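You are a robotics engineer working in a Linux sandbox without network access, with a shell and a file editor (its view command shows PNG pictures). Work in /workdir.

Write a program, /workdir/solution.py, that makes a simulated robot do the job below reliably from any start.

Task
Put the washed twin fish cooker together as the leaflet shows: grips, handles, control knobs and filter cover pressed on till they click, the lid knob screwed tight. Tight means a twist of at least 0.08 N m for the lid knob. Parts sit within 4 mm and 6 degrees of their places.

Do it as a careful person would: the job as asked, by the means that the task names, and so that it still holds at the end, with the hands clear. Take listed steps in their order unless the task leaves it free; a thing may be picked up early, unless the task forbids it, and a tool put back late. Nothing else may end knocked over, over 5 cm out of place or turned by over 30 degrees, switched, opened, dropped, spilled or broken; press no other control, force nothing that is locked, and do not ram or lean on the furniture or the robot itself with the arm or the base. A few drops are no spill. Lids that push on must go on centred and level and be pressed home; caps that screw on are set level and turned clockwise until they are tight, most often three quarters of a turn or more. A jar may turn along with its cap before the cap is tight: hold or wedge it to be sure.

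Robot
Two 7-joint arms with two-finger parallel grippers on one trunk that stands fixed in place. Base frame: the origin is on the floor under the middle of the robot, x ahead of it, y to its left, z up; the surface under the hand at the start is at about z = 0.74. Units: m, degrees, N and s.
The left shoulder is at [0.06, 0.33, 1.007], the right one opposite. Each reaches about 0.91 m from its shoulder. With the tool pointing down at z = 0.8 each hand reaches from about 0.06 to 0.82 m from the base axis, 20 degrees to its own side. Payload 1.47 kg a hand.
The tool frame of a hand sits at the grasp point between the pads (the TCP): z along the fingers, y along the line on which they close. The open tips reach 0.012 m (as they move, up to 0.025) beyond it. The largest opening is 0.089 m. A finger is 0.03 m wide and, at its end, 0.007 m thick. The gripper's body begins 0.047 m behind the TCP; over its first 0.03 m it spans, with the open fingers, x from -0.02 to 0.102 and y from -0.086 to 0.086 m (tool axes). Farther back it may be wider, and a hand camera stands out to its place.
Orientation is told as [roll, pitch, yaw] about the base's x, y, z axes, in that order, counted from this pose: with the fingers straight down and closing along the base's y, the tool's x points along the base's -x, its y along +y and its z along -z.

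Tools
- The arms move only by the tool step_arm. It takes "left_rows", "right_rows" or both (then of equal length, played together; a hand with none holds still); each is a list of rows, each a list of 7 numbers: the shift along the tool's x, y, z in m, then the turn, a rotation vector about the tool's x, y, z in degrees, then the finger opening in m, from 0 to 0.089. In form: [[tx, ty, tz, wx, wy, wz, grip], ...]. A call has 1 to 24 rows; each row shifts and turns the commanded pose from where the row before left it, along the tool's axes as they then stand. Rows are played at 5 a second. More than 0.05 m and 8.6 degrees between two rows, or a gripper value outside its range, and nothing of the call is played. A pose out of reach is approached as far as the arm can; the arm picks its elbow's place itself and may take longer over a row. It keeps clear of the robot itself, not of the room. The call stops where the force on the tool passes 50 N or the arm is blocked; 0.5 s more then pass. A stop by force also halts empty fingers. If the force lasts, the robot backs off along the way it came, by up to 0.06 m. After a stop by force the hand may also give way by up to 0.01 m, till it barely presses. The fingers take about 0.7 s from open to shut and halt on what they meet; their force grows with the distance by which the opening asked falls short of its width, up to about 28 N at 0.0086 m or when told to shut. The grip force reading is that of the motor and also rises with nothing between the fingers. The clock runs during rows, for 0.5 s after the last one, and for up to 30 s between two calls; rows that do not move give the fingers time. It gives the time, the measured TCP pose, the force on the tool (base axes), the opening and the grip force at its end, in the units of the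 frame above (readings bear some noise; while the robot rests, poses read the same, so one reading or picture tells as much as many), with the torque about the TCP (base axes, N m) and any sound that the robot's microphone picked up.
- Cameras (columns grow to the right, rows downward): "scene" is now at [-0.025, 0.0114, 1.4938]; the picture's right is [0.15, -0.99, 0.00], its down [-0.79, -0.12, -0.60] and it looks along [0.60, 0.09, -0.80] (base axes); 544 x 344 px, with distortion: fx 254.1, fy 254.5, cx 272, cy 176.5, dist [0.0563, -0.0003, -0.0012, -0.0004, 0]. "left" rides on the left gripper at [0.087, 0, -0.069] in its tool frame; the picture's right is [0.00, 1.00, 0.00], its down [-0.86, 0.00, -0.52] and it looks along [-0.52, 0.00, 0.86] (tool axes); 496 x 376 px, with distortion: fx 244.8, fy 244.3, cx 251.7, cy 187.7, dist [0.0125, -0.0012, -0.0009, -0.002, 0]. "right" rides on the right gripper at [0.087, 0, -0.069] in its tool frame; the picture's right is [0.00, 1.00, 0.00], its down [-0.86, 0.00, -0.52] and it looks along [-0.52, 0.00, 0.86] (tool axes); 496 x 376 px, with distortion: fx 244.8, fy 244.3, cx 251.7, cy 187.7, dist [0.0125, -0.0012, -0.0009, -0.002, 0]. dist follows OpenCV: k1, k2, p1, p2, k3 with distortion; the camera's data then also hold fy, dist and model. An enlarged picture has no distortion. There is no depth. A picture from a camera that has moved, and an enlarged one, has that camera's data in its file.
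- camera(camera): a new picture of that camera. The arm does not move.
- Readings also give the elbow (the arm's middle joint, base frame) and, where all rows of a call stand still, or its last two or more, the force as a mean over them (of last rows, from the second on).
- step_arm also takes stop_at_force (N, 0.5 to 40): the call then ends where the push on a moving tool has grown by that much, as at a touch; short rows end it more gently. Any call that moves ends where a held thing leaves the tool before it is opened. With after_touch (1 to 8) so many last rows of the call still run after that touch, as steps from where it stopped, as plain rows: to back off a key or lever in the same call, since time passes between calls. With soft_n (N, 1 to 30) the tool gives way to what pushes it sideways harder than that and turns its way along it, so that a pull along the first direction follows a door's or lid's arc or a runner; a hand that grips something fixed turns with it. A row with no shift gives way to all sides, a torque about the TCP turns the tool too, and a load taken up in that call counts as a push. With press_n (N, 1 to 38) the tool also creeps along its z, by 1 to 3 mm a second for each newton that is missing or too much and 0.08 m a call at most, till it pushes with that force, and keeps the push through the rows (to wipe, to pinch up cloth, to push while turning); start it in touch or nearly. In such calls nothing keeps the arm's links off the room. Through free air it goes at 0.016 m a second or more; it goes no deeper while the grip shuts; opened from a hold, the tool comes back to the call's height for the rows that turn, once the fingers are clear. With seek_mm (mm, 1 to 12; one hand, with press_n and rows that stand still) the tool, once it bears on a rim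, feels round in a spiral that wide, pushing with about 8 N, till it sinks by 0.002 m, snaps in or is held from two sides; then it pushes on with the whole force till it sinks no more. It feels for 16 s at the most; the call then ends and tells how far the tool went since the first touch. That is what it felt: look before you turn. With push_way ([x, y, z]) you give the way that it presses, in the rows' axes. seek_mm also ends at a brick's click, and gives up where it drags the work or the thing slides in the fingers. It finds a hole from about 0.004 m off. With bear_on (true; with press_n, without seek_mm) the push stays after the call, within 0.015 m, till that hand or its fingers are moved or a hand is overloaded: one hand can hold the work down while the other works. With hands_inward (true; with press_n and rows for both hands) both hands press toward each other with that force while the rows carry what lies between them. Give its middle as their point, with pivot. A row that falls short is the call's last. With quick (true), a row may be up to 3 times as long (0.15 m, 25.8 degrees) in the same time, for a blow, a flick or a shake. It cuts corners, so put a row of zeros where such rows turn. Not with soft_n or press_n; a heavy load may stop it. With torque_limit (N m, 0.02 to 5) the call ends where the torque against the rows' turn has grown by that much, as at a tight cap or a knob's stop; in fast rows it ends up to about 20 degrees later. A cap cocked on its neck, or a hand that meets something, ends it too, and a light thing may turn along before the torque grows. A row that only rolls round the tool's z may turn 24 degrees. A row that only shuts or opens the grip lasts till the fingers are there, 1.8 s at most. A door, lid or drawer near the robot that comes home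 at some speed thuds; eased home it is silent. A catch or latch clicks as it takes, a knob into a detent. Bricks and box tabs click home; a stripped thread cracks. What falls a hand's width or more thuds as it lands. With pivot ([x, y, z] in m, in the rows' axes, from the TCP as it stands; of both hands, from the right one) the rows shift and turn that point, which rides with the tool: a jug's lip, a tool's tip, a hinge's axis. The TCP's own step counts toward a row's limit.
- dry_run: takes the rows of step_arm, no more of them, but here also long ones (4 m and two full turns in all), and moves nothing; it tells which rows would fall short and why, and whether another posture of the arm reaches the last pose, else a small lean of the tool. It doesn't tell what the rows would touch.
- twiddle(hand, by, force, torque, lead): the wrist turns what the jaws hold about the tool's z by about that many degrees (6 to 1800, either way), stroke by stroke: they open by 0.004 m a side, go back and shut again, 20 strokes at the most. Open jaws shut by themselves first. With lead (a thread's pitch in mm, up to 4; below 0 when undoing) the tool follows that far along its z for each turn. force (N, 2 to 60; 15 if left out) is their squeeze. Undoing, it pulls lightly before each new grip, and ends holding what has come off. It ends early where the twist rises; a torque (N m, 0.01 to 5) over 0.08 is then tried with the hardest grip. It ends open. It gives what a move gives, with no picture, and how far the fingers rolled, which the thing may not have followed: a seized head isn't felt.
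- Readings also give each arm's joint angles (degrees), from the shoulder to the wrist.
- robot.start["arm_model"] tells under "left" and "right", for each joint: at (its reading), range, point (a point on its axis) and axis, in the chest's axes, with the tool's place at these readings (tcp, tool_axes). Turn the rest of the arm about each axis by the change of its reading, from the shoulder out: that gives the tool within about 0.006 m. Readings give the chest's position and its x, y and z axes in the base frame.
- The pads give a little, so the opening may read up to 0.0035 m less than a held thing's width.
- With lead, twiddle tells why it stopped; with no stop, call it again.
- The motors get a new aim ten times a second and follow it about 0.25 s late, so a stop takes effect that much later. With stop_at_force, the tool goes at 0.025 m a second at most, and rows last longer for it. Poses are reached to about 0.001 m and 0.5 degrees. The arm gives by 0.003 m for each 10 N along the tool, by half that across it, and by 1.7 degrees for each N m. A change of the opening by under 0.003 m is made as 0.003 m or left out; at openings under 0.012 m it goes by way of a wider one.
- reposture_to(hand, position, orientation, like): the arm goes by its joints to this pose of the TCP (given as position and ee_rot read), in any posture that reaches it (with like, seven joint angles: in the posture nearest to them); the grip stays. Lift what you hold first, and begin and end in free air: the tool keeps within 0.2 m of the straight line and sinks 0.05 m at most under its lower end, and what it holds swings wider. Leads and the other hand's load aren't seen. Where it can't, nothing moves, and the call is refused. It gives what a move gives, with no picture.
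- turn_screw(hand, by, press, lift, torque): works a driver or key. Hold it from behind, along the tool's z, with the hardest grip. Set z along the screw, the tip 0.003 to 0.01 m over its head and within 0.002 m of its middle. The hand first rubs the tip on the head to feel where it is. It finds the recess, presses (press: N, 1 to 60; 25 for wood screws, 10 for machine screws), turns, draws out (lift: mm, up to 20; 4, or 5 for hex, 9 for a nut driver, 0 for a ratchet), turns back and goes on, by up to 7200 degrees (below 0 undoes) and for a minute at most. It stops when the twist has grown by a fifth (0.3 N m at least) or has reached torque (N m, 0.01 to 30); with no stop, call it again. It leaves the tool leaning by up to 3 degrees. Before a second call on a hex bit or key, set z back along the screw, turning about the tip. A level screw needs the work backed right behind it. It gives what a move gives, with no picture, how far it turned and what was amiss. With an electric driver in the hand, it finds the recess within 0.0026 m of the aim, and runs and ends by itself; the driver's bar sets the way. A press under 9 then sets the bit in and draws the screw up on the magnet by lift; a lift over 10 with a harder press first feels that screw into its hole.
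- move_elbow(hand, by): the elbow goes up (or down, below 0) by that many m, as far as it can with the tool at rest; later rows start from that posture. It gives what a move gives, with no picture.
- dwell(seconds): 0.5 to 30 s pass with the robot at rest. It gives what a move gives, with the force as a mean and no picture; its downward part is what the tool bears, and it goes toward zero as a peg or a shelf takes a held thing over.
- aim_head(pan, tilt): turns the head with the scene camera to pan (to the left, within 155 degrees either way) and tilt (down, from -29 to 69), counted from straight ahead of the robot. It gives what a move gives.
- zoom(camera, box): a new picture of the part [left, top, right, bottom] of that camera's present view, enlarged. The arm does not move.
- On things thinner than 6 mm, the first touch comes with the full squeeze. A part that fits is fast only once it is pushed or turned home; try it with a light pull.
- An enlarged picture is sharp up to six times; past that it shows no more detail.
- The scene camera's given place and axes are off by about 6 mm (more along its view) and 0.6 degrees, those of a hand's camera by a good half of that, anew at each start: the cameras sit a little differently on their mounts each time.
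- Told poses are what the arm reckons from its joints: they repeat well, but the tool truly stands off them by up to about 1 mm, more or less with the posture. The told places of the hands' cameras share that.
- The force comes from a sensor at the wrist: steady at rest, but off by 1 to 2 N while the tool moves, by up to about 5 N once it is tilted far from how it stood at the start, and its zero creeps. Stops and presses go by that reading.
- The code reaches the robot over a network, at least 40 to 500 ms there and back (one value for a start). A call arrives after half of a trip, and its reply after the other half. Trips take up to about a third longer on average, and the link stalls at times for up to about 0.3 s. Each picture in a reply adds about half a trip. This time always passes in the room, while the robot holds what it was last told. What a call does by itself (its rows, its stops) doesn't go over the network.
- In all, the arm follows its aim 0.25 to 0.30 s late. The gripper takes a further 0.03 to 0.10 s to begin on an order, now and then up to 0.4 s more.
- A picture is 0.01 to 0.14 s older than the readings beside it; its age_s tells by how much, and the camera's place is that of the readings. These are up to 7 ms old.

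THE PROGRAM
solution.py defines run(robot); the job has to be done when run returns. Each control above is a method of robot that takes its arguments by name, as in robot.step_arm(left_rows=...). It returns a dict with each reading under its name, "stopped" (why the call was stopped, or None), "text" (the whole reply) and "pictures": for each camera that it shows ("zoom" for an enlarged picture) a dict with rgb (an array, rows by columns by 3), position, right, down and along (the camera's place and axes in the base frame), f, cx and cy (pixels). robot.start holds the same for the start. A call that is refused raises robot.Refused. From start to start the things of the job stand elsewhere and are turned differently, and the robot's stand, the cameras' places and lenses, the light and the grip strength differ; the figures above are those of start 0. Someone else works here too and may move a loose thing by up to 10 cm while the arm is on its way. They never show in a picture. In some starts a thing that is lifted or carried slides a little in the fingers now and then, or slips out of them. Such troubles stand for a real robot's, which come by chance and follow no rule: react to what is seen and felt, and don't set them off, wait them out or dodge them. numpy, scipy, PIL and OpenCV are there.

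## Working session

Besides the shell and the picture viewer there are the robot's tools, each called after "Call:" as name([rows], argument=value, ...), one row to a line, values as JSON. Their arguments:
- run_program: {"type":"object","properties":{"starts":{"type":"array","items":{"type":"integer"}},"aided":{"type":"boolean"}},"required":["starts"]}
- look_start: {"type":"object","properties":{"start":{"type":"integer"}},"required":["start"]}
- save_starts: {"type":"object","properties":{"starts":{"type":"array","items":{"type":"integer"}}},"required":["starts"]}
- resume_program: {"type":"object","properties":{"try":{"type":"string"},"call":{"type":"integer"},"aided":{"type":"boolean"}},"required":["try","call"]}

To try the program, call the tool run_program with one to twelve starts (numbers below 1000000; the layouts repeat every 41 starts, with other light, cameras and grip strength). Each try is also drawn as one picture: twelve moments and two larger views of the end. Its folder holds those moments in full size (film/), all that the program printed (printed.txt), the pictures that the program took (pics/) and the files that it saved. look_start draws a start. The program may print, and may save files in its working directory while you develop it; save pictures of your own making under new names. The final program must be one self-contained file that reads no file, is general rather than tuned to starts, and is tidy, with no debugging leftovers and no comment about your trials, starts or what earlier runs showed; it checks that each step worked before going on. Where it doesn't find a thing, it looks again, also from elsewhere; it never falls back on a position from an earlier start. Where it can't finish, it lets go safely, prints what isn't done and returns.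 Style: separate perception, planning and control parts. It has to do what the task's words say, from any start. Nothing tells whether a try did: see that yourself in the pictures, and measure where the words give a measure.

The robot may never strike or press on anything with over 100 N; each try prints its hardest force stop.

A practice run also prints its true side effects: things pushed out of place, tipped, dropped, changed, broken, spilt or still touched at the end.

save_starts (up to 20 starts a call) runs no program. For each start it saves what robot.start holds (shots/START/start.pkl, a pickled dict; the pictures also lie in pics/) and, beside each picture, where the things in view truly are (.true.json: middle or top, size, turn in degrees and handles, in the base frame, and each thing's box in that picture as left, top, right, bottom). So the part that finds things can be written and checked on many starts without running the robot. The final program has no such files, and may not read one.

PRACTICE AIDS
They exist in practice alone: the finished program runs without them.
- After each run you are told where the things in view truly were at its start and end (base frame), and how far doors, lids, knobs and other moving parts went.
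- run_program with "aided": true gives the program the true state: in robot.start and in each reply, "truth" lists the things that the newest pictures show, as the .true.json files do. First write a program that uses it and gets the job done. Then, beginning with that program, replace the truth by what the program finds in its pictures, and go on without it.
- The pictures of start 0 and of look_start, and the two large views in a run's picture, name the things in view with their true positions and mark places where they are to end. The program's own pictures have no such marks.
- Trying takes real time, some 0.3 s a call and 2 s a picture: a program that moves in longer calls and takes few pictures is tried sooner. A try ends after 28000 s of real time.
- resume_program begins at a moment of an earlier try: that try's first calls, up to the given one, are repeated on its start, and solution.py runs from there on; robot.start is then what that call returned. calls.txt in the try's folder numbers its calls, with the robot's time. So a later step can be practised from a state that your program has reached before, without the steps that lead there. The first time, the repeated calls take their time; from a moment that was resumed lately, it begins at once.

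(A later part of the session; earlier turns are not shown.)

```bash
cd /workdir && cat src/d_vision.py && cat devhooks.py
```

```text
# ======================================================================================
# Perception: finding the things in pictures and measuring their poses
# ======================================================================================


def camera_pose(picture):
    axes = Rotation.from_matrix(np.array([picture["right"], picture["down"], picture["along"]]).T)
    return pose(picture["position"], axes.as_matrix())


class Camera:
    """A camera whose pose on its carrier starts as told and is then calibrated."""

    def __init__(self, picture, carrier):
        self.pose = inverse(carrier) @ camera_pose(picture)
        self.f = picture["f"]
        self.size = np.array(picture["rgb"].shape[1::-1])
        self.centre = np.array([picture["cx"], picture["cy"]])

    def box_around(self, points, carrier):
        """The part of the picture to enlarge for these points; None if that would gain little."""
        local = apply(inverse(carrier @ self.pose), points)
        pixels = self.centre + self.f * local[:, :2] / np.maximum(local[:, 2:], 1e-3)
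        low, high = pixels.min(0), pixels.max(0)
        share = max(((high - low + 40) / self.size).max(), 0.25)
        if share > 0.8:
            return None
        corner = np.clip((low + high - share * self.size) / 2, 0, (1 - share) * self.size)
        return np.r_[corner, corner + share * self.size].round().astype(int).tolist()


class View:
    """A picture as a pinhole camera, with the (boxes, pose) of what was in its way."""

    def __init__(self, picture, camera, carrier, blockers=()):
        self.camera, self.carrier, self.blockers = camera, carrier, list(blockers)
        rgb = np.ascontiguousarray(picture["rgb"])
        self.f = picture["f"]
        self.centre = np.array([picture["cx"], picture["cy"]]) - 0.5
        self.size = np.array(rgb.shape[1::-1])
        self.pinhole = np.array([[self.f, 0, self.centre[0]], [0, self.f, self.centre[1]], [0, 0, 1]])
        self.whole = "dist" in picture
        if self.whole:
            lens = self.pinhole.copy()
            lens[1, 1] = picture.get("fy", self.f)
            maps = cv2.initUndistortRectifyMap(lens, np.array(picture["dist"], float), None, self.pinhole,
                                               rgb.shape[1::-1], cv2.CV_32FC1)
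            rgb = cv2.remap(rgb, *maps, cv2.INTER_CUBIC, borderMode=cv2.BORDER_REPLICATE)
        self.rgb = rgb
        self.smooth = cv2.GaussianBlur(np.sqrt(rgb.astype(np.float32) + 8) * 16, (0, 0), 0.8)
        self.white = np.percentile(rgb.mean(2), 85)
        self.place()

    def place(self, error=np.zeros(6)):
        self.pose = nudged(self.carrier @ self.camera.pose, error)
        self.eye = self.pose[:3, 3]

    def in_carrier(self):
        """The same view in its carrier's frame, with nothing in its way."""
        view = copy.copy(self)
        view.carrier, view.blockers = np.eye(4), []
        view.place()
        return view

    def project(self, points):
        """Pixels and depths of points."""
        local = (np.asarray(points) - self.eye) @ self.pose[:3, :3]
        depth = np.maximum(local[..., 2:], 1e-3)
        return self.centre + self.f * local[..., :2] / depth, depth[..., 0]

    def inside(self, pixels, margin=3):
        return ((pixels >= margin) & (pixels <= self.size - 1 - margin)).all(-1)

    def shows(self, points, others=()):
        """Which points are in the picture and behind nothing."""
        pixels, depths = self.project(points)
        result = self.inside(pixels) & (depths > 0.02)
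        for boxes, place in self.blockers + [(thing.boxes, thing.pose) for thing in others]:
            back = inverse(place)
            result[result] = ~hidden(apply(back, points[result]), apply(back, self.eye), boxes)
        return result

    def sample(self, image, pixels):
        pixels = pixels.astype(np.float32)
        return cv2.remap(image, pixels[..., 0], pixels[..., 1], cv2.INTER_LINEAR, borderMode=cv2.BORDER_REPLICATE)

    def gradient(self, pixels, normals):
        """How a shift in the room moves a point at unit depth along a direction of the picture."""
        slant = -((pixels - self.centre) * normals).sum(-1, keepdims=True)
        return np.concatenate([self.f * normals, slant], -1) @ self.pose[:3, :3].T


def hidden(points, eye, boxes, shrink=0.0):
    """Which points lie behind one of the boxes."""
    if not len(points):
        return np.zeros(0, bool)
    low, high = np.minimum(points.min(0), eye), np.maximum(points.max(0), eye)
    boxes = boxes[((boxes[:, 1] > low) & (boxes[:, 0] < high)).all(1)]
    inset = np.minimum(shrink, 0.4 * (boxes[:, 1] - boxes[:, 0]))
    slope = 1 / ((eye - points) + 1e-12)[:, None]
    a = (boxes[:, 0] + inset - points[:, None]) * slope
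    b = (boxes[:, 1] - inset - points[:, None]) * slope
    enter, leave = np.minimum(a, b).max(2), np.maximum(a, b).min(2)
    return ((enter < leave) & (leave > 0) & (enter < 1)).any(1)


def ramp(values, zero, one):
    return np.clip((values - zero) / (one - zero), 0, 1)


def colour_classes(rgb, white):
    """How well colours fit each of the named ones, from 0 to 1."""
    rgb = rgb.astype(np.float32) + 10
    light = rgb.mean(-1) / (white + 10)
    green, blue = rgb[..., 1] / rgb[..., 0], rgb[..., 2] / rgb[..., 0]
    plain = ramp(rgb.min(-1) / rgb.max(-1), 0.55, 0.75)
    return np.stack([ramp(light, 0.65, 0.45) * ramp(green, 0.5, 0.7),
                     ramp(light, 0.25, 0.4) * plain,
                     ramp(light, 0.65, 0.9) * plain,
                     ramp(green, 0.62, 0.48) * ramp(blue / green, 0.6, 0.75),
                     ramp(blue, 0.45, 0.32) * ramp(blue / green, 0.75, 0.6),
                     ramp(blue, 1.2, 1.45),
                     ramp(blue, 0.78, 0.68) * ramp(green, 0.6, 0.7)], -1).astype(np.float32)


def showing_edges(shape, eye):
    """The edge points that show from an eye in the shape's frame: rows, places, outward directions, shades."""
    to_eye = unit(eye - shape.rows[:, :3])
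    along, a, b = ((shape.rows[:, i:i + 3] * to_eye).sum(1) for i in (3, 6, 9))
    shown = ((a > 0) != (b > 0)) | ((shape.rows[:, 14] > 0) & (np.minimum(a, b) > 0.15))
    shown &= np.abs(along) < 0.97
    rows, inner = shape.rows[shown], (np.minimum(a, b) > 0)[shown, None]
    face_a, face_b = rows[:, 6:9], rows[:, 9:12]
    across = unit(np.cross(rows[:, 3:6], to_eye[shown]))
    across *= np.sign(dot(across, face_a + np.where(inner, -face_b, face_b)))
    points = rows[:, :3] + rows[:, 12:13] * np.where(inner, unit(face_a + face_b), across)
    shades = np.where((inner & (dot(face_a, face_b) < 0.9))[:, 0], 0, rows[:, 13])
    keep = ~hidden(points + 0.4 * MM * across, eye, shape.boxes, 0.3 * MM)
    return rows[keep], points[keep], across[keep], shades[keep]


class Edges:
    """The edge points of a thing that a view should show."""

    def __init__(self, thing, view, others):
        self.thing, self.view, place = thing, view, thing.pose
        rows, points, across, shades = showing_edges(thing.kind.shape, apply(inverse(place), view.eye))
        keep = view.shows(apply(place, points), [other for other in others if other is not thing])
        self.local, self.along, self.across, self.shades = points[keep], rows[keep, 3:6], across[keep], shades[keep]

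    def measure(self, reach):
        """Looks across each point for the picture's edge, within the reach.

        Returns the points, their gradients, the edges' offsets and how much each is to be trusted.
        """
        view, place = self.view, self.thing.pose
        points = apply(place, self.local)
        pixels, depths = view.project(points)
        along, outward = (view.project(apply(place, self.local + 1e-4 * way))[0] - pixels
                          for way in (self.along, self.across))
        along = unit(along)
        normals = along[:, ::-1] * (1, -1)
        normals *= np.sign(dot(normals, outward))
        scale = view.f / depths
        reaches = np.clip(reach * scale, 1.6, 40)[:, None]
        steps = np.arange(-np.ceil(reaches.max()) - 2, np.ceil(reaches.max()) + 3)
        line = pixels[:, None] + steps[:, None] * normals[:, None]
        before, on, after = (view.sample(view.smooth, line + k * along[:, None]) for k in (-1.5, 0, 1.5))
        profile = (before + on + after) / 3
        slope, askew = (profile[:, 2:] - profile[:, :-2]) / 2, (after - before)[:, 1:-1] / 3
        strength = np.sqrt((slope ** 2).mean(2))
        straight = ramp(np.sqrt((askew ** 2).mean(2)) / (strength + 1e-3), 0.8, 0.35)[:, 1:-1]
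        strength *= np.where(slope.mean(2) * self.shades[:, None] < -0.3 * strength, 0.2, 1.0)
        left, middle, right, steps = strength[:, :-2], strength[:, 1:-1], strength[:, 2:], steps[2:-2]
        near = steps / reaches
        merit = np.sqrt(middle) * np.exp(-0.7 * near ** 2) * straight
        merit *= (middle >= left) & (middle > right) & (np.abs(near) <= 1)
        best = (np.arange(len(merit)), merit.argmax(1))
        bend = np.minimum(left[best] - 2 * middle[best] + right[best], -1e-6)
        offsets = steps[best[1]] + np.clip((left[best] - right[best]) / (2 * bend), -0.5, 0.5)
        trust = (merit[best] > 0) * straight[best] * ramp(middle[best], 0.8, 3.5)
        trust *= ramp((offsets / reaches[:, 0]) ** 2, 1, 0) ** 2
        noise = 3 * np.hypot(0.5, 0.3 * MM * scale)
        return points, view.gradient(pixels, normals) / (depths * noise)[:, None], offsets / noise, trust


def doubt(across, up, tilt, spin):
    """How far a pose may be off: sideways and up in mm, in tilt and spin in degrees. As an information matrix."""
    return np.diag(np.r_[np.array([across, across, up]) * MM, np.radians([tilt, tilt, spin])] ** -2.0)


def doubt_at_pads(place, tool, width, shifts, turns):
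    """The doubt of a pose, given in mm and degrees along the tool's axes for the point between the pads."""
    pads = apply(tool, (0, 0, tip_reach(width) - 0.008)) - place[:3, 3]
    to_tool = block_diag(tool[:3, :3].T, tool[:3, :3].T)
    to_tool[:3, 3:] = tool[:3, :3].T @ np.cross(np.eye(3), pads).T
    return to_tool.T @ np.diag(np.r_[np.array(shifts) * MM, np.radians(turns)] ** -2.0) @ to_tool


VAST, WIDE, NARROW = (12, 10, 8, 6, 4, 3, 2, 1.5, 1), (6, 5, 4, 3, 2, 1.5, 1, 1), (2.5, 2, 1.5, 1, 1)


def fit(doubts, views, things, reaches):
    """Moves the keys of doubts till the edges of the things meet those in the views.

    A key is a camera, or a thing that moves with its riders. Returns the share of each thing's edges that was found.
    """
    columns = {item: np.arange(6 * i, 6 * i + 6) for i, item in enumerate([*doubts, *views])}
    prior = block_diag(*doubts.values(), *[doubt(0.5, 0.5, 0.07, 0.07)] * len(views))
    starts, state = {item: item.pose for item in doubts}, np.zeros(len(prior))
    movers = [item for item in doubts if isinstance(item, Thing)]
    for number, reach in enumerate(reaches):
        if number % 3 == 0:
            sights = [(bearer, Edges(rider, view, things)) for rider in dict.fromkeys([*movers, *things])
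                      if (bearer := rider.borne_by(movers)) for view in views]
            sights = [(thing, edges) for thing, edges in sights if len(edges.local) > 3]
        matrix, vector, found = prior.copy(), -prior @ state, {thing: [np.zeros(4)] for thing in movers}
        for thing, edges in sights:
            view = edges.view
            points, gradients, offsets, trust = edges.measure(reach * MM)
            by_view = -np.c_[gradients, np.cross(points - view.eye, gradients)]
            blocks = {thing: np.c_[gradients, np.cross(points - thing.pose[:3, 3], gradients)], view: by_view}
            if view.camera in doubts:
                blocks[view.camera] = (by_view.reshape(-1, 3) @ view.carrier[:3, :3]).reshape(-1, 6)
            jacobian, index = np.hstack(list(blocks.values())), np.concatenate([columns[item] for item in blocks])
            matrix[np.ix_(index, index)] += jacobian.T @ (jacobian * trust[:, None])
            vector[index] += jacobian.T @ (offsets * trust)
            found[thing].append(trust)
        state += np.linalg.solve(matrix, vector)
        for item in doubts:
            item.pose = nudged(starts[item], state[columns[item]])
        for view in views:
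            view.place(state[columns[view]])
    for view in views:
        view.place()
    return {thing: np.concatenate(trusts).mean() for thing, trusts in found.items()}


def fit_best(thing, guesses, views, things):
    """Fits a thing from each guess (pose, doubt, reaches, handicap) and keeps the best. Returns its share found."""
    results = []
    for thing.pose, its_doubt, reaches, handicap in guesses:
        share = fit({thing: its_doubt}, views, things, reaches)[thing]
        results.append((share * (1 - handicap), share, thing.pose))
    _, share, thing.pose = max(results, key=lambda result: result[0])
    return share


def calibrate_on_fingers(camera, views):
    """Finds where a hand's camera sits from the open fingers in its views."""
    fingers, views = Thing(FINGERS, np.eye(4)), [view.in_carrier() for view in views]
    doubts = {fingers: doubt(0.01, 0.01, 0.01, 0.01), camera: doubt(4, 4, 0.3, 0.3)}
    told, results = camera.pose, []
    for shift in (0, -5, 5):
        camera.pose = shifted(told, (shift * MM, 0, 0))
        for view in views:
            view.place()
        results.append((fit(doubts, views, [], VAST)[fingers], camera.pose))
    camera.pose = max(results, key=lambda result: result[0])[1]


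def colour_match(thing, views, things):
    """How well the thing's spots show their colours, from 0 to 1."""
    shape, matches = thing.kind.shape, [np.full(1, 0.5)]
    if not len(shape.spots):
        return 1.0
    points = apply(thing.pose, shape.spots)
    for view in views:
        classes = colour_classes(view.sample(view.rgb, view.project(points)[0][None])[0], view.white)
        shown = view.shows(points, [other for other in things if other is not thing])
        matches.append(classes[shown, shape.colours[shown]])
    return np.concatenate(matches).mean()
import sys,time,pickle,traceback; sys.path.insert(0,'/workdir')
import dev
KINDS={k.name:k for k in PARTS+[TABLE,WIDE_MAT,NARROW_MAT,LEAFLET,WALL,UNSEEN,STAND]}
TN={'housing':'fish cooker housing','pot':'enamel oil pot','heater':'heater unit','guard':'element guard','basket':'small fry basket','lid':'fish cooker lid','red knob':'red heat knob','white knob':'white timer knob','handle':'basket handle'}
class D: rec=None; crew=None; fitter=None; log=None; looks=None; truth=[]; t0=time.time()
def T(*a):
    D.log.write(f"{D.rec._n-1:4d} {D.crew.link.readings.get('clock',0) if D.crew else 0:5.0f} "+' '.join(str(x) for x in a)+'\n'); D.log.flush()
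def mmv(v,d=1): return '('+' '.join(f'{x/MM:.{d}f}' for x in v)+')'
def ps(p): return f"{mmv(p[:3,3],0)}y{yaw_of(p):.0f}t{tilt_of(p):.0f}"
def dv(a,b,frame=None):
    d=difference(a,b); R=np.eye(3) if frame is None else frame[:3,:3].T
    return mmv(R@d[:3])+'['+' '.join(f'{x:.1f}' for x in np.degrees(R@d[3:]))+']'
def terr(th):
    c=[t for t in D.truth if t['name']==TN.get(th.kind.name,th.kind.name)]
    if not c: return ''
    b=th.boxes; m=apply(th.pose,(b[:,0].min(0)+b[:,1].max(0))/2)
    t=min(c,key=lambda t:np.linalg.norm(m-t['centre']))
    return f"ERR{mmv(m-t['centre'],0)}y{wrapped(yaw_of(th.pose)-t['yaw'],max(th.kind.period,1)):.0f}t{tilt_of(th.pose):.0f}/{t['tilt']}"
def snap():
    c=D.crew; al=c.scene.parts+c.scene.fixtures
    return dict(things=[(t.kind.name,t.pose,al.index(t.base) if isinstance(t.base,Thing) else None,t.seat) for t in al],n=len(c.scene.parts),
        mounts=[h.camera.pose for h in (c.left,c.right)],told=[h.camera.told for h in (c.left,c.right)],open=[h.opening for h in (c.left,c.right)],mounted=[al.index(t) for t in D.fitter.mounted] if D.fitter else [])
def keep(tag,views): pickle.dump((tag,D.rec._n-1,[(getattr(v,'n',0),getattr(v,'side','scene'),getattr(v,'width',0)) for v in views],snap()),D.looks); D.looks.flush()
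def hook(cls,name):
    def deco(f):
        old=getattr(cls,name); setattr(cls,name,lambda self,*a,**k:f(old,self,*a,**k))
    return deco
@hook(Link,'picture')
def _(old,self,*a):
    p=old(self,*a); t=D.rec.last.get('truth') or []; D.truth=t.get('things',[]) if isinstance(t,dict) else t; return p
@hook(Link,'call')
def _(old,self,tool,**k):
    r=old(self,tool,**k)
    ex=[l[:150] for l in r['text'].split('\n') if not l.startswith(('left_','right_','chest','head','clock','stops so','left joints','right joints'))]
    h=D.crew.right if 'right_rows' in k or k.get('hand')=='right' else D.crew.left
    o={a:b for a,b in k.items() if a in('press_n','seek_mm','by')}
    if ex or o: T('   >',tool,o or '',mmv(h.pose[:3,3]),'F',h.read('wrist_force').tolist(),'w',round(h.width/MM,1),ex)
    return r
@hook(Hand,'look')
def _(old,self,*a):
    v=old(self,*a); v.n=D.rec._n-1; v.side=self.side; v.width=self.width; return v
@hook(Scene,'measure')
def _(old,self,thing,views,*a):
    b=thing.pose; s=old(self,thing,views,*a); T('  measure',thing.kind.name,f'{s:.2f}',ps(thing.pose),dv(thing.pose,b),terr(thing)); keep('measure '+thing.kind.name,views); return s
@hook(Scene,'sight')
def _(old,self,kind,*a,**k):
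    t=time.time(); r=old(self,kind,*a,**k); T('  sight',kind.name,f'{r[1]:.2f}',r[0] and ps(r[0].pose),f'{time.time()-t:.1f}s'); return r
@hook(Scene,'gauge')
def _(old,self,views,base,part=None,*a):
    al=list(dict.fromkeys([base.root,base,part])); b=[t.pose for t in al]; s=old(self,views,base,part,*a)
    T('  gauge',*[f"{t.kind.name[:7]} {s[t]:.2f} {dv(t.pose,p,part.base.pose if isinstance(t.base,Hand) else None)}{terr(t)};" for t,p in zip(al,b)],'seat',dv(part.pose,base.pose@part.seat,base.pose)); keep('gauge '+part.kind.name,views); return s
@hook(Planner,'transfer')
def _(old,self,thing,*a):
    t=time.time(); p=old(self,thing,*a); u=thing.pose@p.grasp.hold
    T(' plan',p.hand.side,'FINAL' if p.final else 'pass' if p.taken_by else 'stage','hold',ps(p.grasp.hold),'tilt',round(180-tilt_of(u)),f'open {p.opening/MM:.0f}/{p.grasp.width/MM:.0f}','to',ps(p.place),f'{time.time()-t:.1f}s'); return p
@hook(Fitter,'is_in')
def _(old,self,plan,thing,step,base):
    r=old(self,plan,thing,step,base); T('  landed',r,dv(thing.pose,base.pose@thing.seat,base.pose)); return r
@hook(Fitter,'check_load')
def _(old,self,plan,thing,view):
    b=thing.pose; r=old(self,plan,thing,view); T('  load',f'{r:.2f}',dv(thing.pose,b,plan.hand.pose),terr(thing)); keep('load '+thing.kind.name,[view]); return r
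@hook(Hand,'hold')
def _(old,self,thing):
    old(self,thing)
    if thing: T('  gripped',f'{self.width/MM:.1f}',self.read('finger_force'),self.read('wrist_force').tolist())
@hook(Lookout,'calibrate')
def _(old,self,views):
    old(self,views)
    for h in self.crew.planner.hands: T(' mount',h.side,dv(h.camera.pose,h.camera.told))
@hook(Fitter,'mount')
def _(old,self,step):
    k=len(self.mounted); D.fitter=self
    if k>=int(OPTS.get('upto',99)): raise Setback('dev stop')
    T('STEP',k,step.part.name,f'real {time.time()-D.t0:.0f}s'); pickle.dump(snap(),open(f'state_{k}.pkl','wb')); old(self,step)
def _init(self,*a):
    Exception.__init__(self,*a); T('SETBACK',str(a[0])[:200]); D.setbacks.append(f'{len(D.fitter.mounted) if D.fitter else -1}:{str(a[0])[:50]}')
Setback.__init__=_init
@hook(Crew,'__init__')
def _(old,self,robot):
    if 'resume' in OPTS:
        now=robot.start; robot.start=dev.calls(OPTS.get('origin',OPTS['resume']))[0][2]
    old(self,robot); D.crew=self
    if 'resume' in OPTS:
        s=pickle.load(open(dev.folder(OPTS['resume'])+f"/state_{OPTS['step']}.pkl",'rb')); D.state=s
        self.link.readings=now if 'left_position' in now else robot.dwell(seconds=0.5)
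        al=[Thing(KINDS[n],p) for n,p,b,st in s['things']]
        for t,(n,p,b,st) in zip(al,s['things']): t.seat=st; t.attach(None if b is None else al[b])
        self.scene.parts,self.scene.fixtures=al[:s['n']],al[s['n']:]; D.mounted=[al[i] for i in s['mounted']]
        for h,m,o in zip((self.left,self.right),s['mounts'],s['open']): h.camera.pose=m; h.opening=o
if 'resume' in OPTS:
    Lookout.survey=lambda self:None
    @hook(Fitter,'__init__')
    def _(old,self,*a): old(self,*a); self.mounted=D.mounted
    @hook(Fitter,'mount')
    def _(old,self,step):
        if [s is step for s in STEPS].index(True)>=int(OPTS['step']): old(self,step)
_run=run
def run(robot):
    D.rec=dev.Recorder(robot); D.log=open('trace.txt','w'); D.looks=open('looks.pkl','wb'); D.setbacks=[]; D.t0=time.time(); D.crew=D.fitter=None
    try: _run(D.rec)
    except Exception: T(traceback.format_exc()); print(traceback.format_exc()[-500:])
    T('END',f'real {time.time()-D.t0:.0f}s'); print(f'real {time.time()-D.t0:.0f}s',D.setbacks[:8])
    pickle.dump(snap(),open('state_end.pkl','wb'))
```

```bash
cd /workdir && cat src/h_control.py && sed -n '/^@dataclass/,$p' src/c_parts.py | head -220
```

```text
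# ======================================================================================
# Control: moving, feeling and looking with the hands
# ======================================================================================


@dataclass(frozen=True)
class Pace:
    """The longest shift and turn of one row."""
    shift: float
    turn: float


BRISK, STEADY, GENTLE, CREEP = Pace(0.04, 8.0), Pace(0.025, 6.0), Pace(0.01, 2.5), Pace(0.0025, 1.5)


class Link:
    """The robot, its newest readings and the count of the clicks that it has heard."""

    def __init__(self, robot):
        self.robot, self.readings, self.clicks = robot, robot.start, 0

    def call(self, tool, **arguments):
        self.readings = getattr(self.robot, tool)(**arguments)
        self.clicks += bool(re.search(r"heard.*(snap|click)", self.readings["text"]))
        return self.readings

    def picture(self, camera, box=None):
        if box is None:
            return self.robot.camera(camera=camera)["pictures"][camera]
        return self.robot.zoom(camera=camera, box=box)["pictures"]["zoom"]


def roll_pitch_yaw(rotation):
    yaw = heading(rotation[:, 0])
    pitch = heading((np.hypot(*rotation[:2, 0]), -rotation[2, 0]))
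    rest = turn((0, 1, 0), -pitch) @ turn(UP, -yaw) @ rotation
    return [float(heading(rest[1:, 1])), float(pitch), float(yaw)]


class Hand:
    """One arm with its gripper and camera. Its home is out of the other arm's way."""

    def __init__(self, link, side, swivels, home, lean):
        self.link, self.side = link, side
        self.arm = Arm(link.readings, side, swivels)
        self.home = self.arm.facing_out(self.arm.shoulder + home, lean)
        self.camera = Camera(link.readings["pictures"][side], self.pose)
        self.opening, self.load = WIDEST, None

    def read(self, name):
        return np.array(self.link.readings[f"{self.side}_{name}"])

    @property
    def pose(self):
        return pose(self.read("position"), Rotation.from_euler("xyz", self.read("ee_rot"), degrees=True).as_matrix()) @ DOWN

    @property
    def joints(self):
        return self.read("joint angles")

    @property
    def width(self):
        return float(np.clip(self.read("gripper_width"), 0, WIDEST))

    def play(self, steps, **options):
        """Plays steps along the tool's axes. Tells whether a touch that was asked for has ended them."""
        rows = [[*map(float, step), float(self.opening)] for step in steps]
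        stopped = self.link.call("step_arm", **{f"{self.side}_rows": rows}, **options)["stopped"]
        if stopped and "as was asked" not in stopped and "seek_mm" not in options:
            raise Setback(f"the {self.side} hand was {stopped}")
        return bool(stopped)

    def follow(self, path, pace, **options):
        """Moves through the poses, easing in and out. Tells whether it ended at a touch."""
        path = [self.pose, *path]
        steps = np.array([difference(b, a) for a, b in itertools.pairwise(path)])
        lengths = np.maximum(np.linalg.norm(steps[:, :3], axis=1) / pace.shift,
                             np.degrees(np.linalg.norm(steps[:, 3:], axis=1)) / pace.turn)
        marks = np.r_[0, np.cumsum(lengths + 1e-9)]
        for begin, end in itertools.pairwise(np.linspace(0, marks[-1], int(marks[-1] / 20) + 2)):
            count = int(np.ceil(end - begin))
            shares = np.r_[0.3, 0.7, np.ones(count - 2), 0.7, 0.3] if count > 2 else np.ones(count)
            places = np.interp(begin + (end - begin) * np.cumsum(shares) / shares.sum(), marks, np.arange(len(marks)))
            legs = np.minimum(places.astype(int), len(steps) - 1)
            poses = [self.pose] + [nudged(path[leg], steps[leg] * (place - leg)) for leg, place in zip(legs, places)]
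            moves = [difference(inverse(a) @ b, np.eye(4)) for a, b in itertools.pairwise(poses)]
            if self.play([np.r_[move[:3], np.degrees(move[3:])] for move in moves] + [np.zeros(6)], **options):
                return True
        return False

    def move(self, goal, pace=GENTLE, **options):
        """Goes straight to the pose and corrects what the readings show to be left. Tells whether it touched."""
        for _ in range(3):
            if alike(self.pose, goal, 0.4 * MM, 0.4):
                break
            if self.follow([goal], pace, **options):
                return True
        return False

    def swing(self, goal, posture):
        """Goes by the joints, in parts short enough for the tool to stay near the straight line."""
        halfway = (self.joints + posture) / 2
        middle, ends = self.arm.tools(halfway)[0], np.array([self.pose[:3, 3], goal[:3, 3]])
        divisible = np.abs(posture - self.joints).max() > 20
        if not divisible or (np.linalg.norm(middle[:3, 3] - ends.mean(0)) < 0.15 and middle[2, 3] > ends[:, 2].min() - 0.03):
            try:
                stopped = self.link.call("reposture_to", hand=self.side, position=goal[:3, 3].tolist(),
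                                         orientation=roll_pitch_yaw((goal @ DOWN)[:3, :3]), like=posture.tolist())["stopped"]
            except self.link.robot.Refused as refusal:
                if not divisible:
                    raise Setback(f"the {self.side} arm can't swing there: {refusal}") from refusal
            else:
                if stopped:
                    raise Setback(f"the {self.side} hand was {stopped}")
                return
        self.swing(middle, halfway)
        self.swing(goal, posture)

    def travel(self, legs):
        for leg in legs:
            if leg.swing:
                self.swing(leg.tools[-1], leg.joints[-1])
            elif not all(alike(self.pose, tool, MM, 1) for tool in leg.tools):
                self.follow(leg.tools, STEADY if self.load else BRISK)

    def grip(self, opening):
        self.opening = min(opening, WIDEST)
        if abs(self.width - self.opening) > 1.5 * MM:
            self.play([np.zeros(6)])

    def hold(self, thing):
        """Notes what the hand holds from now on, or that it holds nothing."""
        if self.load and self.load.base is self:
            self.load.attach(None)
        self.load = thing
        if thing:
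            thing.attach(self)

    def back_off(self, distance):
        self.move(self.pose @ pose((0, 0, -distance)), STEADY)

    def press(self, force, **options):
        """Pushes straight down with the force."""
        self.play([np.zeros(6)] * 4, press_n=force, push_way=(-self.pose[2, :3]).tolist(), **options)

    def twiddle(self, angle, torque, lead):
        """Turns what the jaws hold. Tells whether it has become tight."""
        reply = self.link.call("twiddle", hand=self.side, by=angle, force=15, torque=torque, lead=lead)
        self.opening = self.width
        return "rose to the torque" in reply["text"]

    def look(self, points=None):
        """A new view, enlarged to the points if any are given."""
        picture = self.link.picture(self.side, None if points is None else self.camera.box_around(points, self.pose))
        return View(picture, self.camera, self.pose, [(gripper_boxes(self.width)[:9], self.pose)])
@dataclass(frozen=True)
class Pinch:
    """Two opposite faces for the pads, in mm. At yaw 0 they face along the thing's y.

    A slanted pinch holds a heavy thing by its flange, with the outer fingertip as a prop under it.
    """
    centre: tuple
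    yaw: float
    width: float
    length: float
    height: float
    slant: float = 0.0


def round_pinches(z, diameter, height):
    return [Pinch((0, 0, z), yaw, diameter, 4, height) for yaw in range(0, 180, 30)]


def box_pinches(z, width, depth, height):
    return [Pinch((0, 0, z), 0, depth, min(width, 30), height), Pinch((0, 0, z), 90, width, min(depth, 30), height)]


@dataclass(eq=False)
class Kind:
    """A sort of thing. The period is the turn after which it is the same again.

    The rests are the turns about its x axis in which it may lie, the yaws a range that it is known to face in.
    """
    name: str
    shape: Shape
    period: float
    pinches: list = ()
    count: int = 1
    rests: tuple = (0,)
    floor: float = MAT_TOP
    yaws: tuple = ()
    pointer: bool = False
    fixed: bool = False

    def at_rest(self, place):
        """The pose turned into the nearest attitude in which the thing can lie on a level surface."""
        up, angles = place[2, :3], np.radians(self.rests)[:, None]
        ups = np.vstack([np.cos(angles) * UP + np.sin(angles) * unit(up * (1, 1, 0)), np.eye(3), -np.eye(3)])
        return stood(place, ups[(ups @ up).argmax()])


TABLE = Kind("table", slab_shape(800, 1500, 30, WOOD), 180, floor=TABLE_TOP - 30 * MM, yaws=(-8, 8), fixed=True)
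WIDE_MAT = Kind("wide mat", slab_shape(370, 450, 8, LIGHT), 180, count=2, floor=TABLE_TOP, yaws=(-15, 15), fixed=True)
NARROW_MAT = Kind("narrow mat", slab_shape(109, 439, 8, BLUE), 180, floor=TABLE_TOP, yaws=(-15, 15), fixed=True)
LEAFLET = Kind("leaflet", slab_shape(420, 297, 2, LIGHT), 360, rests=(60,), floor=TABLE_TOP, yaws=(-130, -50), fixed=True)
WALL = Kind("wall", block_shape((-1500, 1500, -1000, -750, -710, 1500), (400, 650, -1000, 1500, -710, 1500)), 360)
UNSEEN = Kind("unseen things", block_shape((-400, 400, -750, 750, 30, 210), (220, 400, -750, 750, 210, 300)), 360)
FINGERS = Kind("fingers", fingers_shape(), 360)
STAND = Kind("heater stand", block_shape((-68, 68, 61, 115, 0, 64)), 360)
HOUSING = Kind("housing", housing_shape(), 360, floor=TABLE_TOP)
POT = Kind("pot", pot_shape(), 180, [Pinch((0, side * 87.3, 81.4), 0, 14, 30, 14, -25 * side) for side in (-1, 1)])
HEATER = Kind("heater", heater_shape(), 360, [Pinch((0, 88, 113), 0, 48, 30, 30)])
LID = Kind("lid", lid_shape(), 360, [Pinch((0, 22, 20), 90, 66, 30, 18)])
GUARD = Kind("guard", guard_shape(), 180, [Pinch((0, 0, 47), 90, 4, 30, 24)])
BASKET = Kind("basket", basket_shape(), 360, [Pinch((0, -61, 73), 90, 24, 30, 20)], 2)
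HANDLE = Kind("handle", handle_shape(), 360,
              [Pinch((0, 45, 9), 90, 24, 30, 18), Pinch((0, 8, 9), 90, 22, 30, 16), Pinch((0, -30, 9), 90, 22, 30, 16)], 2)
GRIP = Kind("side grip", grip_shape(), 180, box_pinches(12, 24, 84, 24), 2)
COVER = Kind("filter cover", cover_shape(), 180, box_pinches(6, 74, 58, 12))
CUP = Kind("drip cup", cup_shape(), 180, box_pinches(31, 33, 43, 18))
GREASE_FILTER = Kind("grease filter", filter_shape(LIGHT), 180, box_pinches(4.5, 57, 41, 9))
CHARCOAL_FILTER = Kind("charcoal filter", filter_shape(DARK), 180, box_pinches(4.5, 57, 41, 9))
RED_KNOB = Kind("red knob", knob_shape(RED), 360, round_pinches(8.5, 30, 17), pointer=True)
WHITE_KNOB = Kind("white knob", knob_shape(LIGHT), 360, round_pinches(8.5, 30, 17), pointer=True)
LID_KNOB = Kind("lid knob", lid_knob_shape(), ROUND, round_pinches(21.5, 34, 13) + round_pinches(7.5, 18, 15),
                rests=(0, 180, 62))
PARTS = [HOUSING, POT, HEATER, LID, GUARD, BASKET, HANDLE, COVER, GRIP, CUP, CHARCOAL_FILTER, GREASE_FILTER,
         RED_KNOB, WHITE_KNOB, LID_KNOB]

RESTS, CLICKS, SCREWS = "rests", "clicks", "screws"


@dataclass(frozen=True)
class Step:
    """One part and its seat in the frame of its base, in mm.

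    At entry over the seat it meets pins or a rim. Where the fingers can't follow, it is let go at drop over the seat.
    """
    part: Kind
    base: Kind
    seat: tuple
    entry: float
    joint: str = RESTS
    which: int = 0
    drop: float = 0.0

    @property
    def hover(self):
        return (self.entry - self.drop + 10) * MM


STEPS = [
    Step(CUP, HOUSING, (141.5, 70, 64), 16),
    Step(GRIP, HOUSING, (-140, -20, 90), 13, CLICKS),
    Step(GRIP, HOUSING, (140, -20, 90), 13, CLICKS),
    Step(POT, HOUSING, (0, 0, 28), 30),
    Step(HEATER, HOUSING, (0, 44, 32), 20),
    Step(RED_KNOB, HEATER, (-38, 88, 128), 10, CLICKS),
    Step(WHITE_KNOB, HEATER, (38, 88, 128), 10, CLICKS),
    Step(GUARD, HOUSING, (0, -5, 46), 5),
    Step(BASKET, HOUSING, (-53, -9, 49), 5),
    Step(BASKET, HOUSING, (53, -9, 49), 5),
    Step(HANDLE, BASKET, (0, -131.7, 83), 11, CLICKS, 0),
    Step(HANDLE, BASKET, (0, -131.7, 83), 11, CLICKS, 1),
    Step(LID, HOUSING, (0, 0, 121), 7),
    Step(GREASE_FILTER, LID, (0, 22, 10.6), 18, drop=19),
    Step(CHARCOAL_FILTER, LID, (0, 22, 19.6), 9, drop=10),
    Step(LID_KNOB, LID, (0, -42, 11), 11, SCREWS),
    Step(COVER, LID, (0, 22, 22), 7, CLICKS),
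]

DOWN = pose(rotation=np.diag([-1.0, 1.0, -1.0]))
WIDEST = 0.089


def tip_reach(opening):
    """How far the fingertips stand beyond the TCP."""
    return np.interp(opening / MM, (0, 15, 30, 45, 60, 75, 89), (24.4, 25.3, 25.2, 23.7, 21.5, 17.4, 12.6)) * MM


def gripper_boxes(opening):
    """The gripper in the tool's frame. The first two boxes are the pads."""
    tip, half = tip_reach(opening) / MM, opening / 2 / MM
    pairs = [(15, half, half + 7.5, tip - 40, tip), (9, half + 7, half + 12, tip - 40, tip - 8),
             (14, half, half + 22, tip - 62, tip - 33), (9, 40, 58 + 0.63 * half, -92, -42)]
    boxes = [(-x, x, *sorted((side * y0, side * y1)), z0, z1) for x, y0, y1, z0, z1 in pairs for side in (-1, 1)]
    boxes += [(-24, 24, -52, 52, -150, -47), (-53, -24, -20, 20, -122, -82), (24, 72, -8, 8, -125, -75),
              (68, 104, -15, 15, -98, -55), (-48, 48, -48, 48, -260, -150)]
    return np.reshape(boxes, (-1, 3, 2)).transpose(0, 2, 1) * MM


class Thing:
    """One thing in the room. It moves along with its base, which is another thing, a hand or None.

    Its seat is where it belongs in the frame of its base, once it has been mounted.
    """

    def __init__(self, kind, place):
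        self.kind, self.base, self.offset = kind, None, place
        self.seat, self.failed = None, []

    @property
    def pose(self):
        return self.offset if self.base is None else self.base.pose @ self.offset

    @pose.setter
    def pose(self, place):
        self.offset = place if self.base is None else inverse(self.base.pose) @ place

    @property
    def boxes(self):
        return self.kind.shape.boxes

    @property
    def corners(self):
        return apply(self.pose, corners(self.boxes).reshape(-1, 3))

    @property
    def middle(self):
        points = self.corners
        return (points.min(0) + points.max(0)) / 2

    @property
    def root(self):
        return self.base.root if isinstance(self.base, Thing) else self

    def attach(self, base):
        place, self.base = self.pose, base
        self.pose = place

    @contextlib.contextmanager
    def supposed_at(self, place):
        base, offset = self.base, self.offset
        self.base, self.offset = None, place
        try:
            yield
        finally:
            self.base, self.offset = base, offset

    def borne_by(self, things):
        """The first of the things that is this one or bears it, if any."""
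        if self in things:
            return self
        return self.base.borne_by(things) if isinstance(self.base, Thing) else None

    def failures(self, grasp):
        """A cost for being like the grasps that have failed on it."""
        return sum(3 * (gap(grasp.hold, hold)[1] < 25) for hold in self.failed)


def merged(thing, riders):
    """One kind for a thing together with what is mounted on it."""
    shape = Shape(0)
    for rider in riders:
        part, place = rider.kind.shape, inverse(thing.pose) @ rider.pose
        ways = (part.rows[:, 3:12].reshape(-1, 3) @ place[:3, :3].T).reshape(-1, 9)
        shape.rows = np.vstack([shape.rows, np.c_[apply(place, part.rows[:, :3]), ways, part.rows[:, 12:]]])
        shape.boxes = np.vstack([shape.boxes, np.sort(apply(place, part.boxes), 1)])
    return Kind(thing.kind.name, shape, 360, floor=thing.kind.floor)
```

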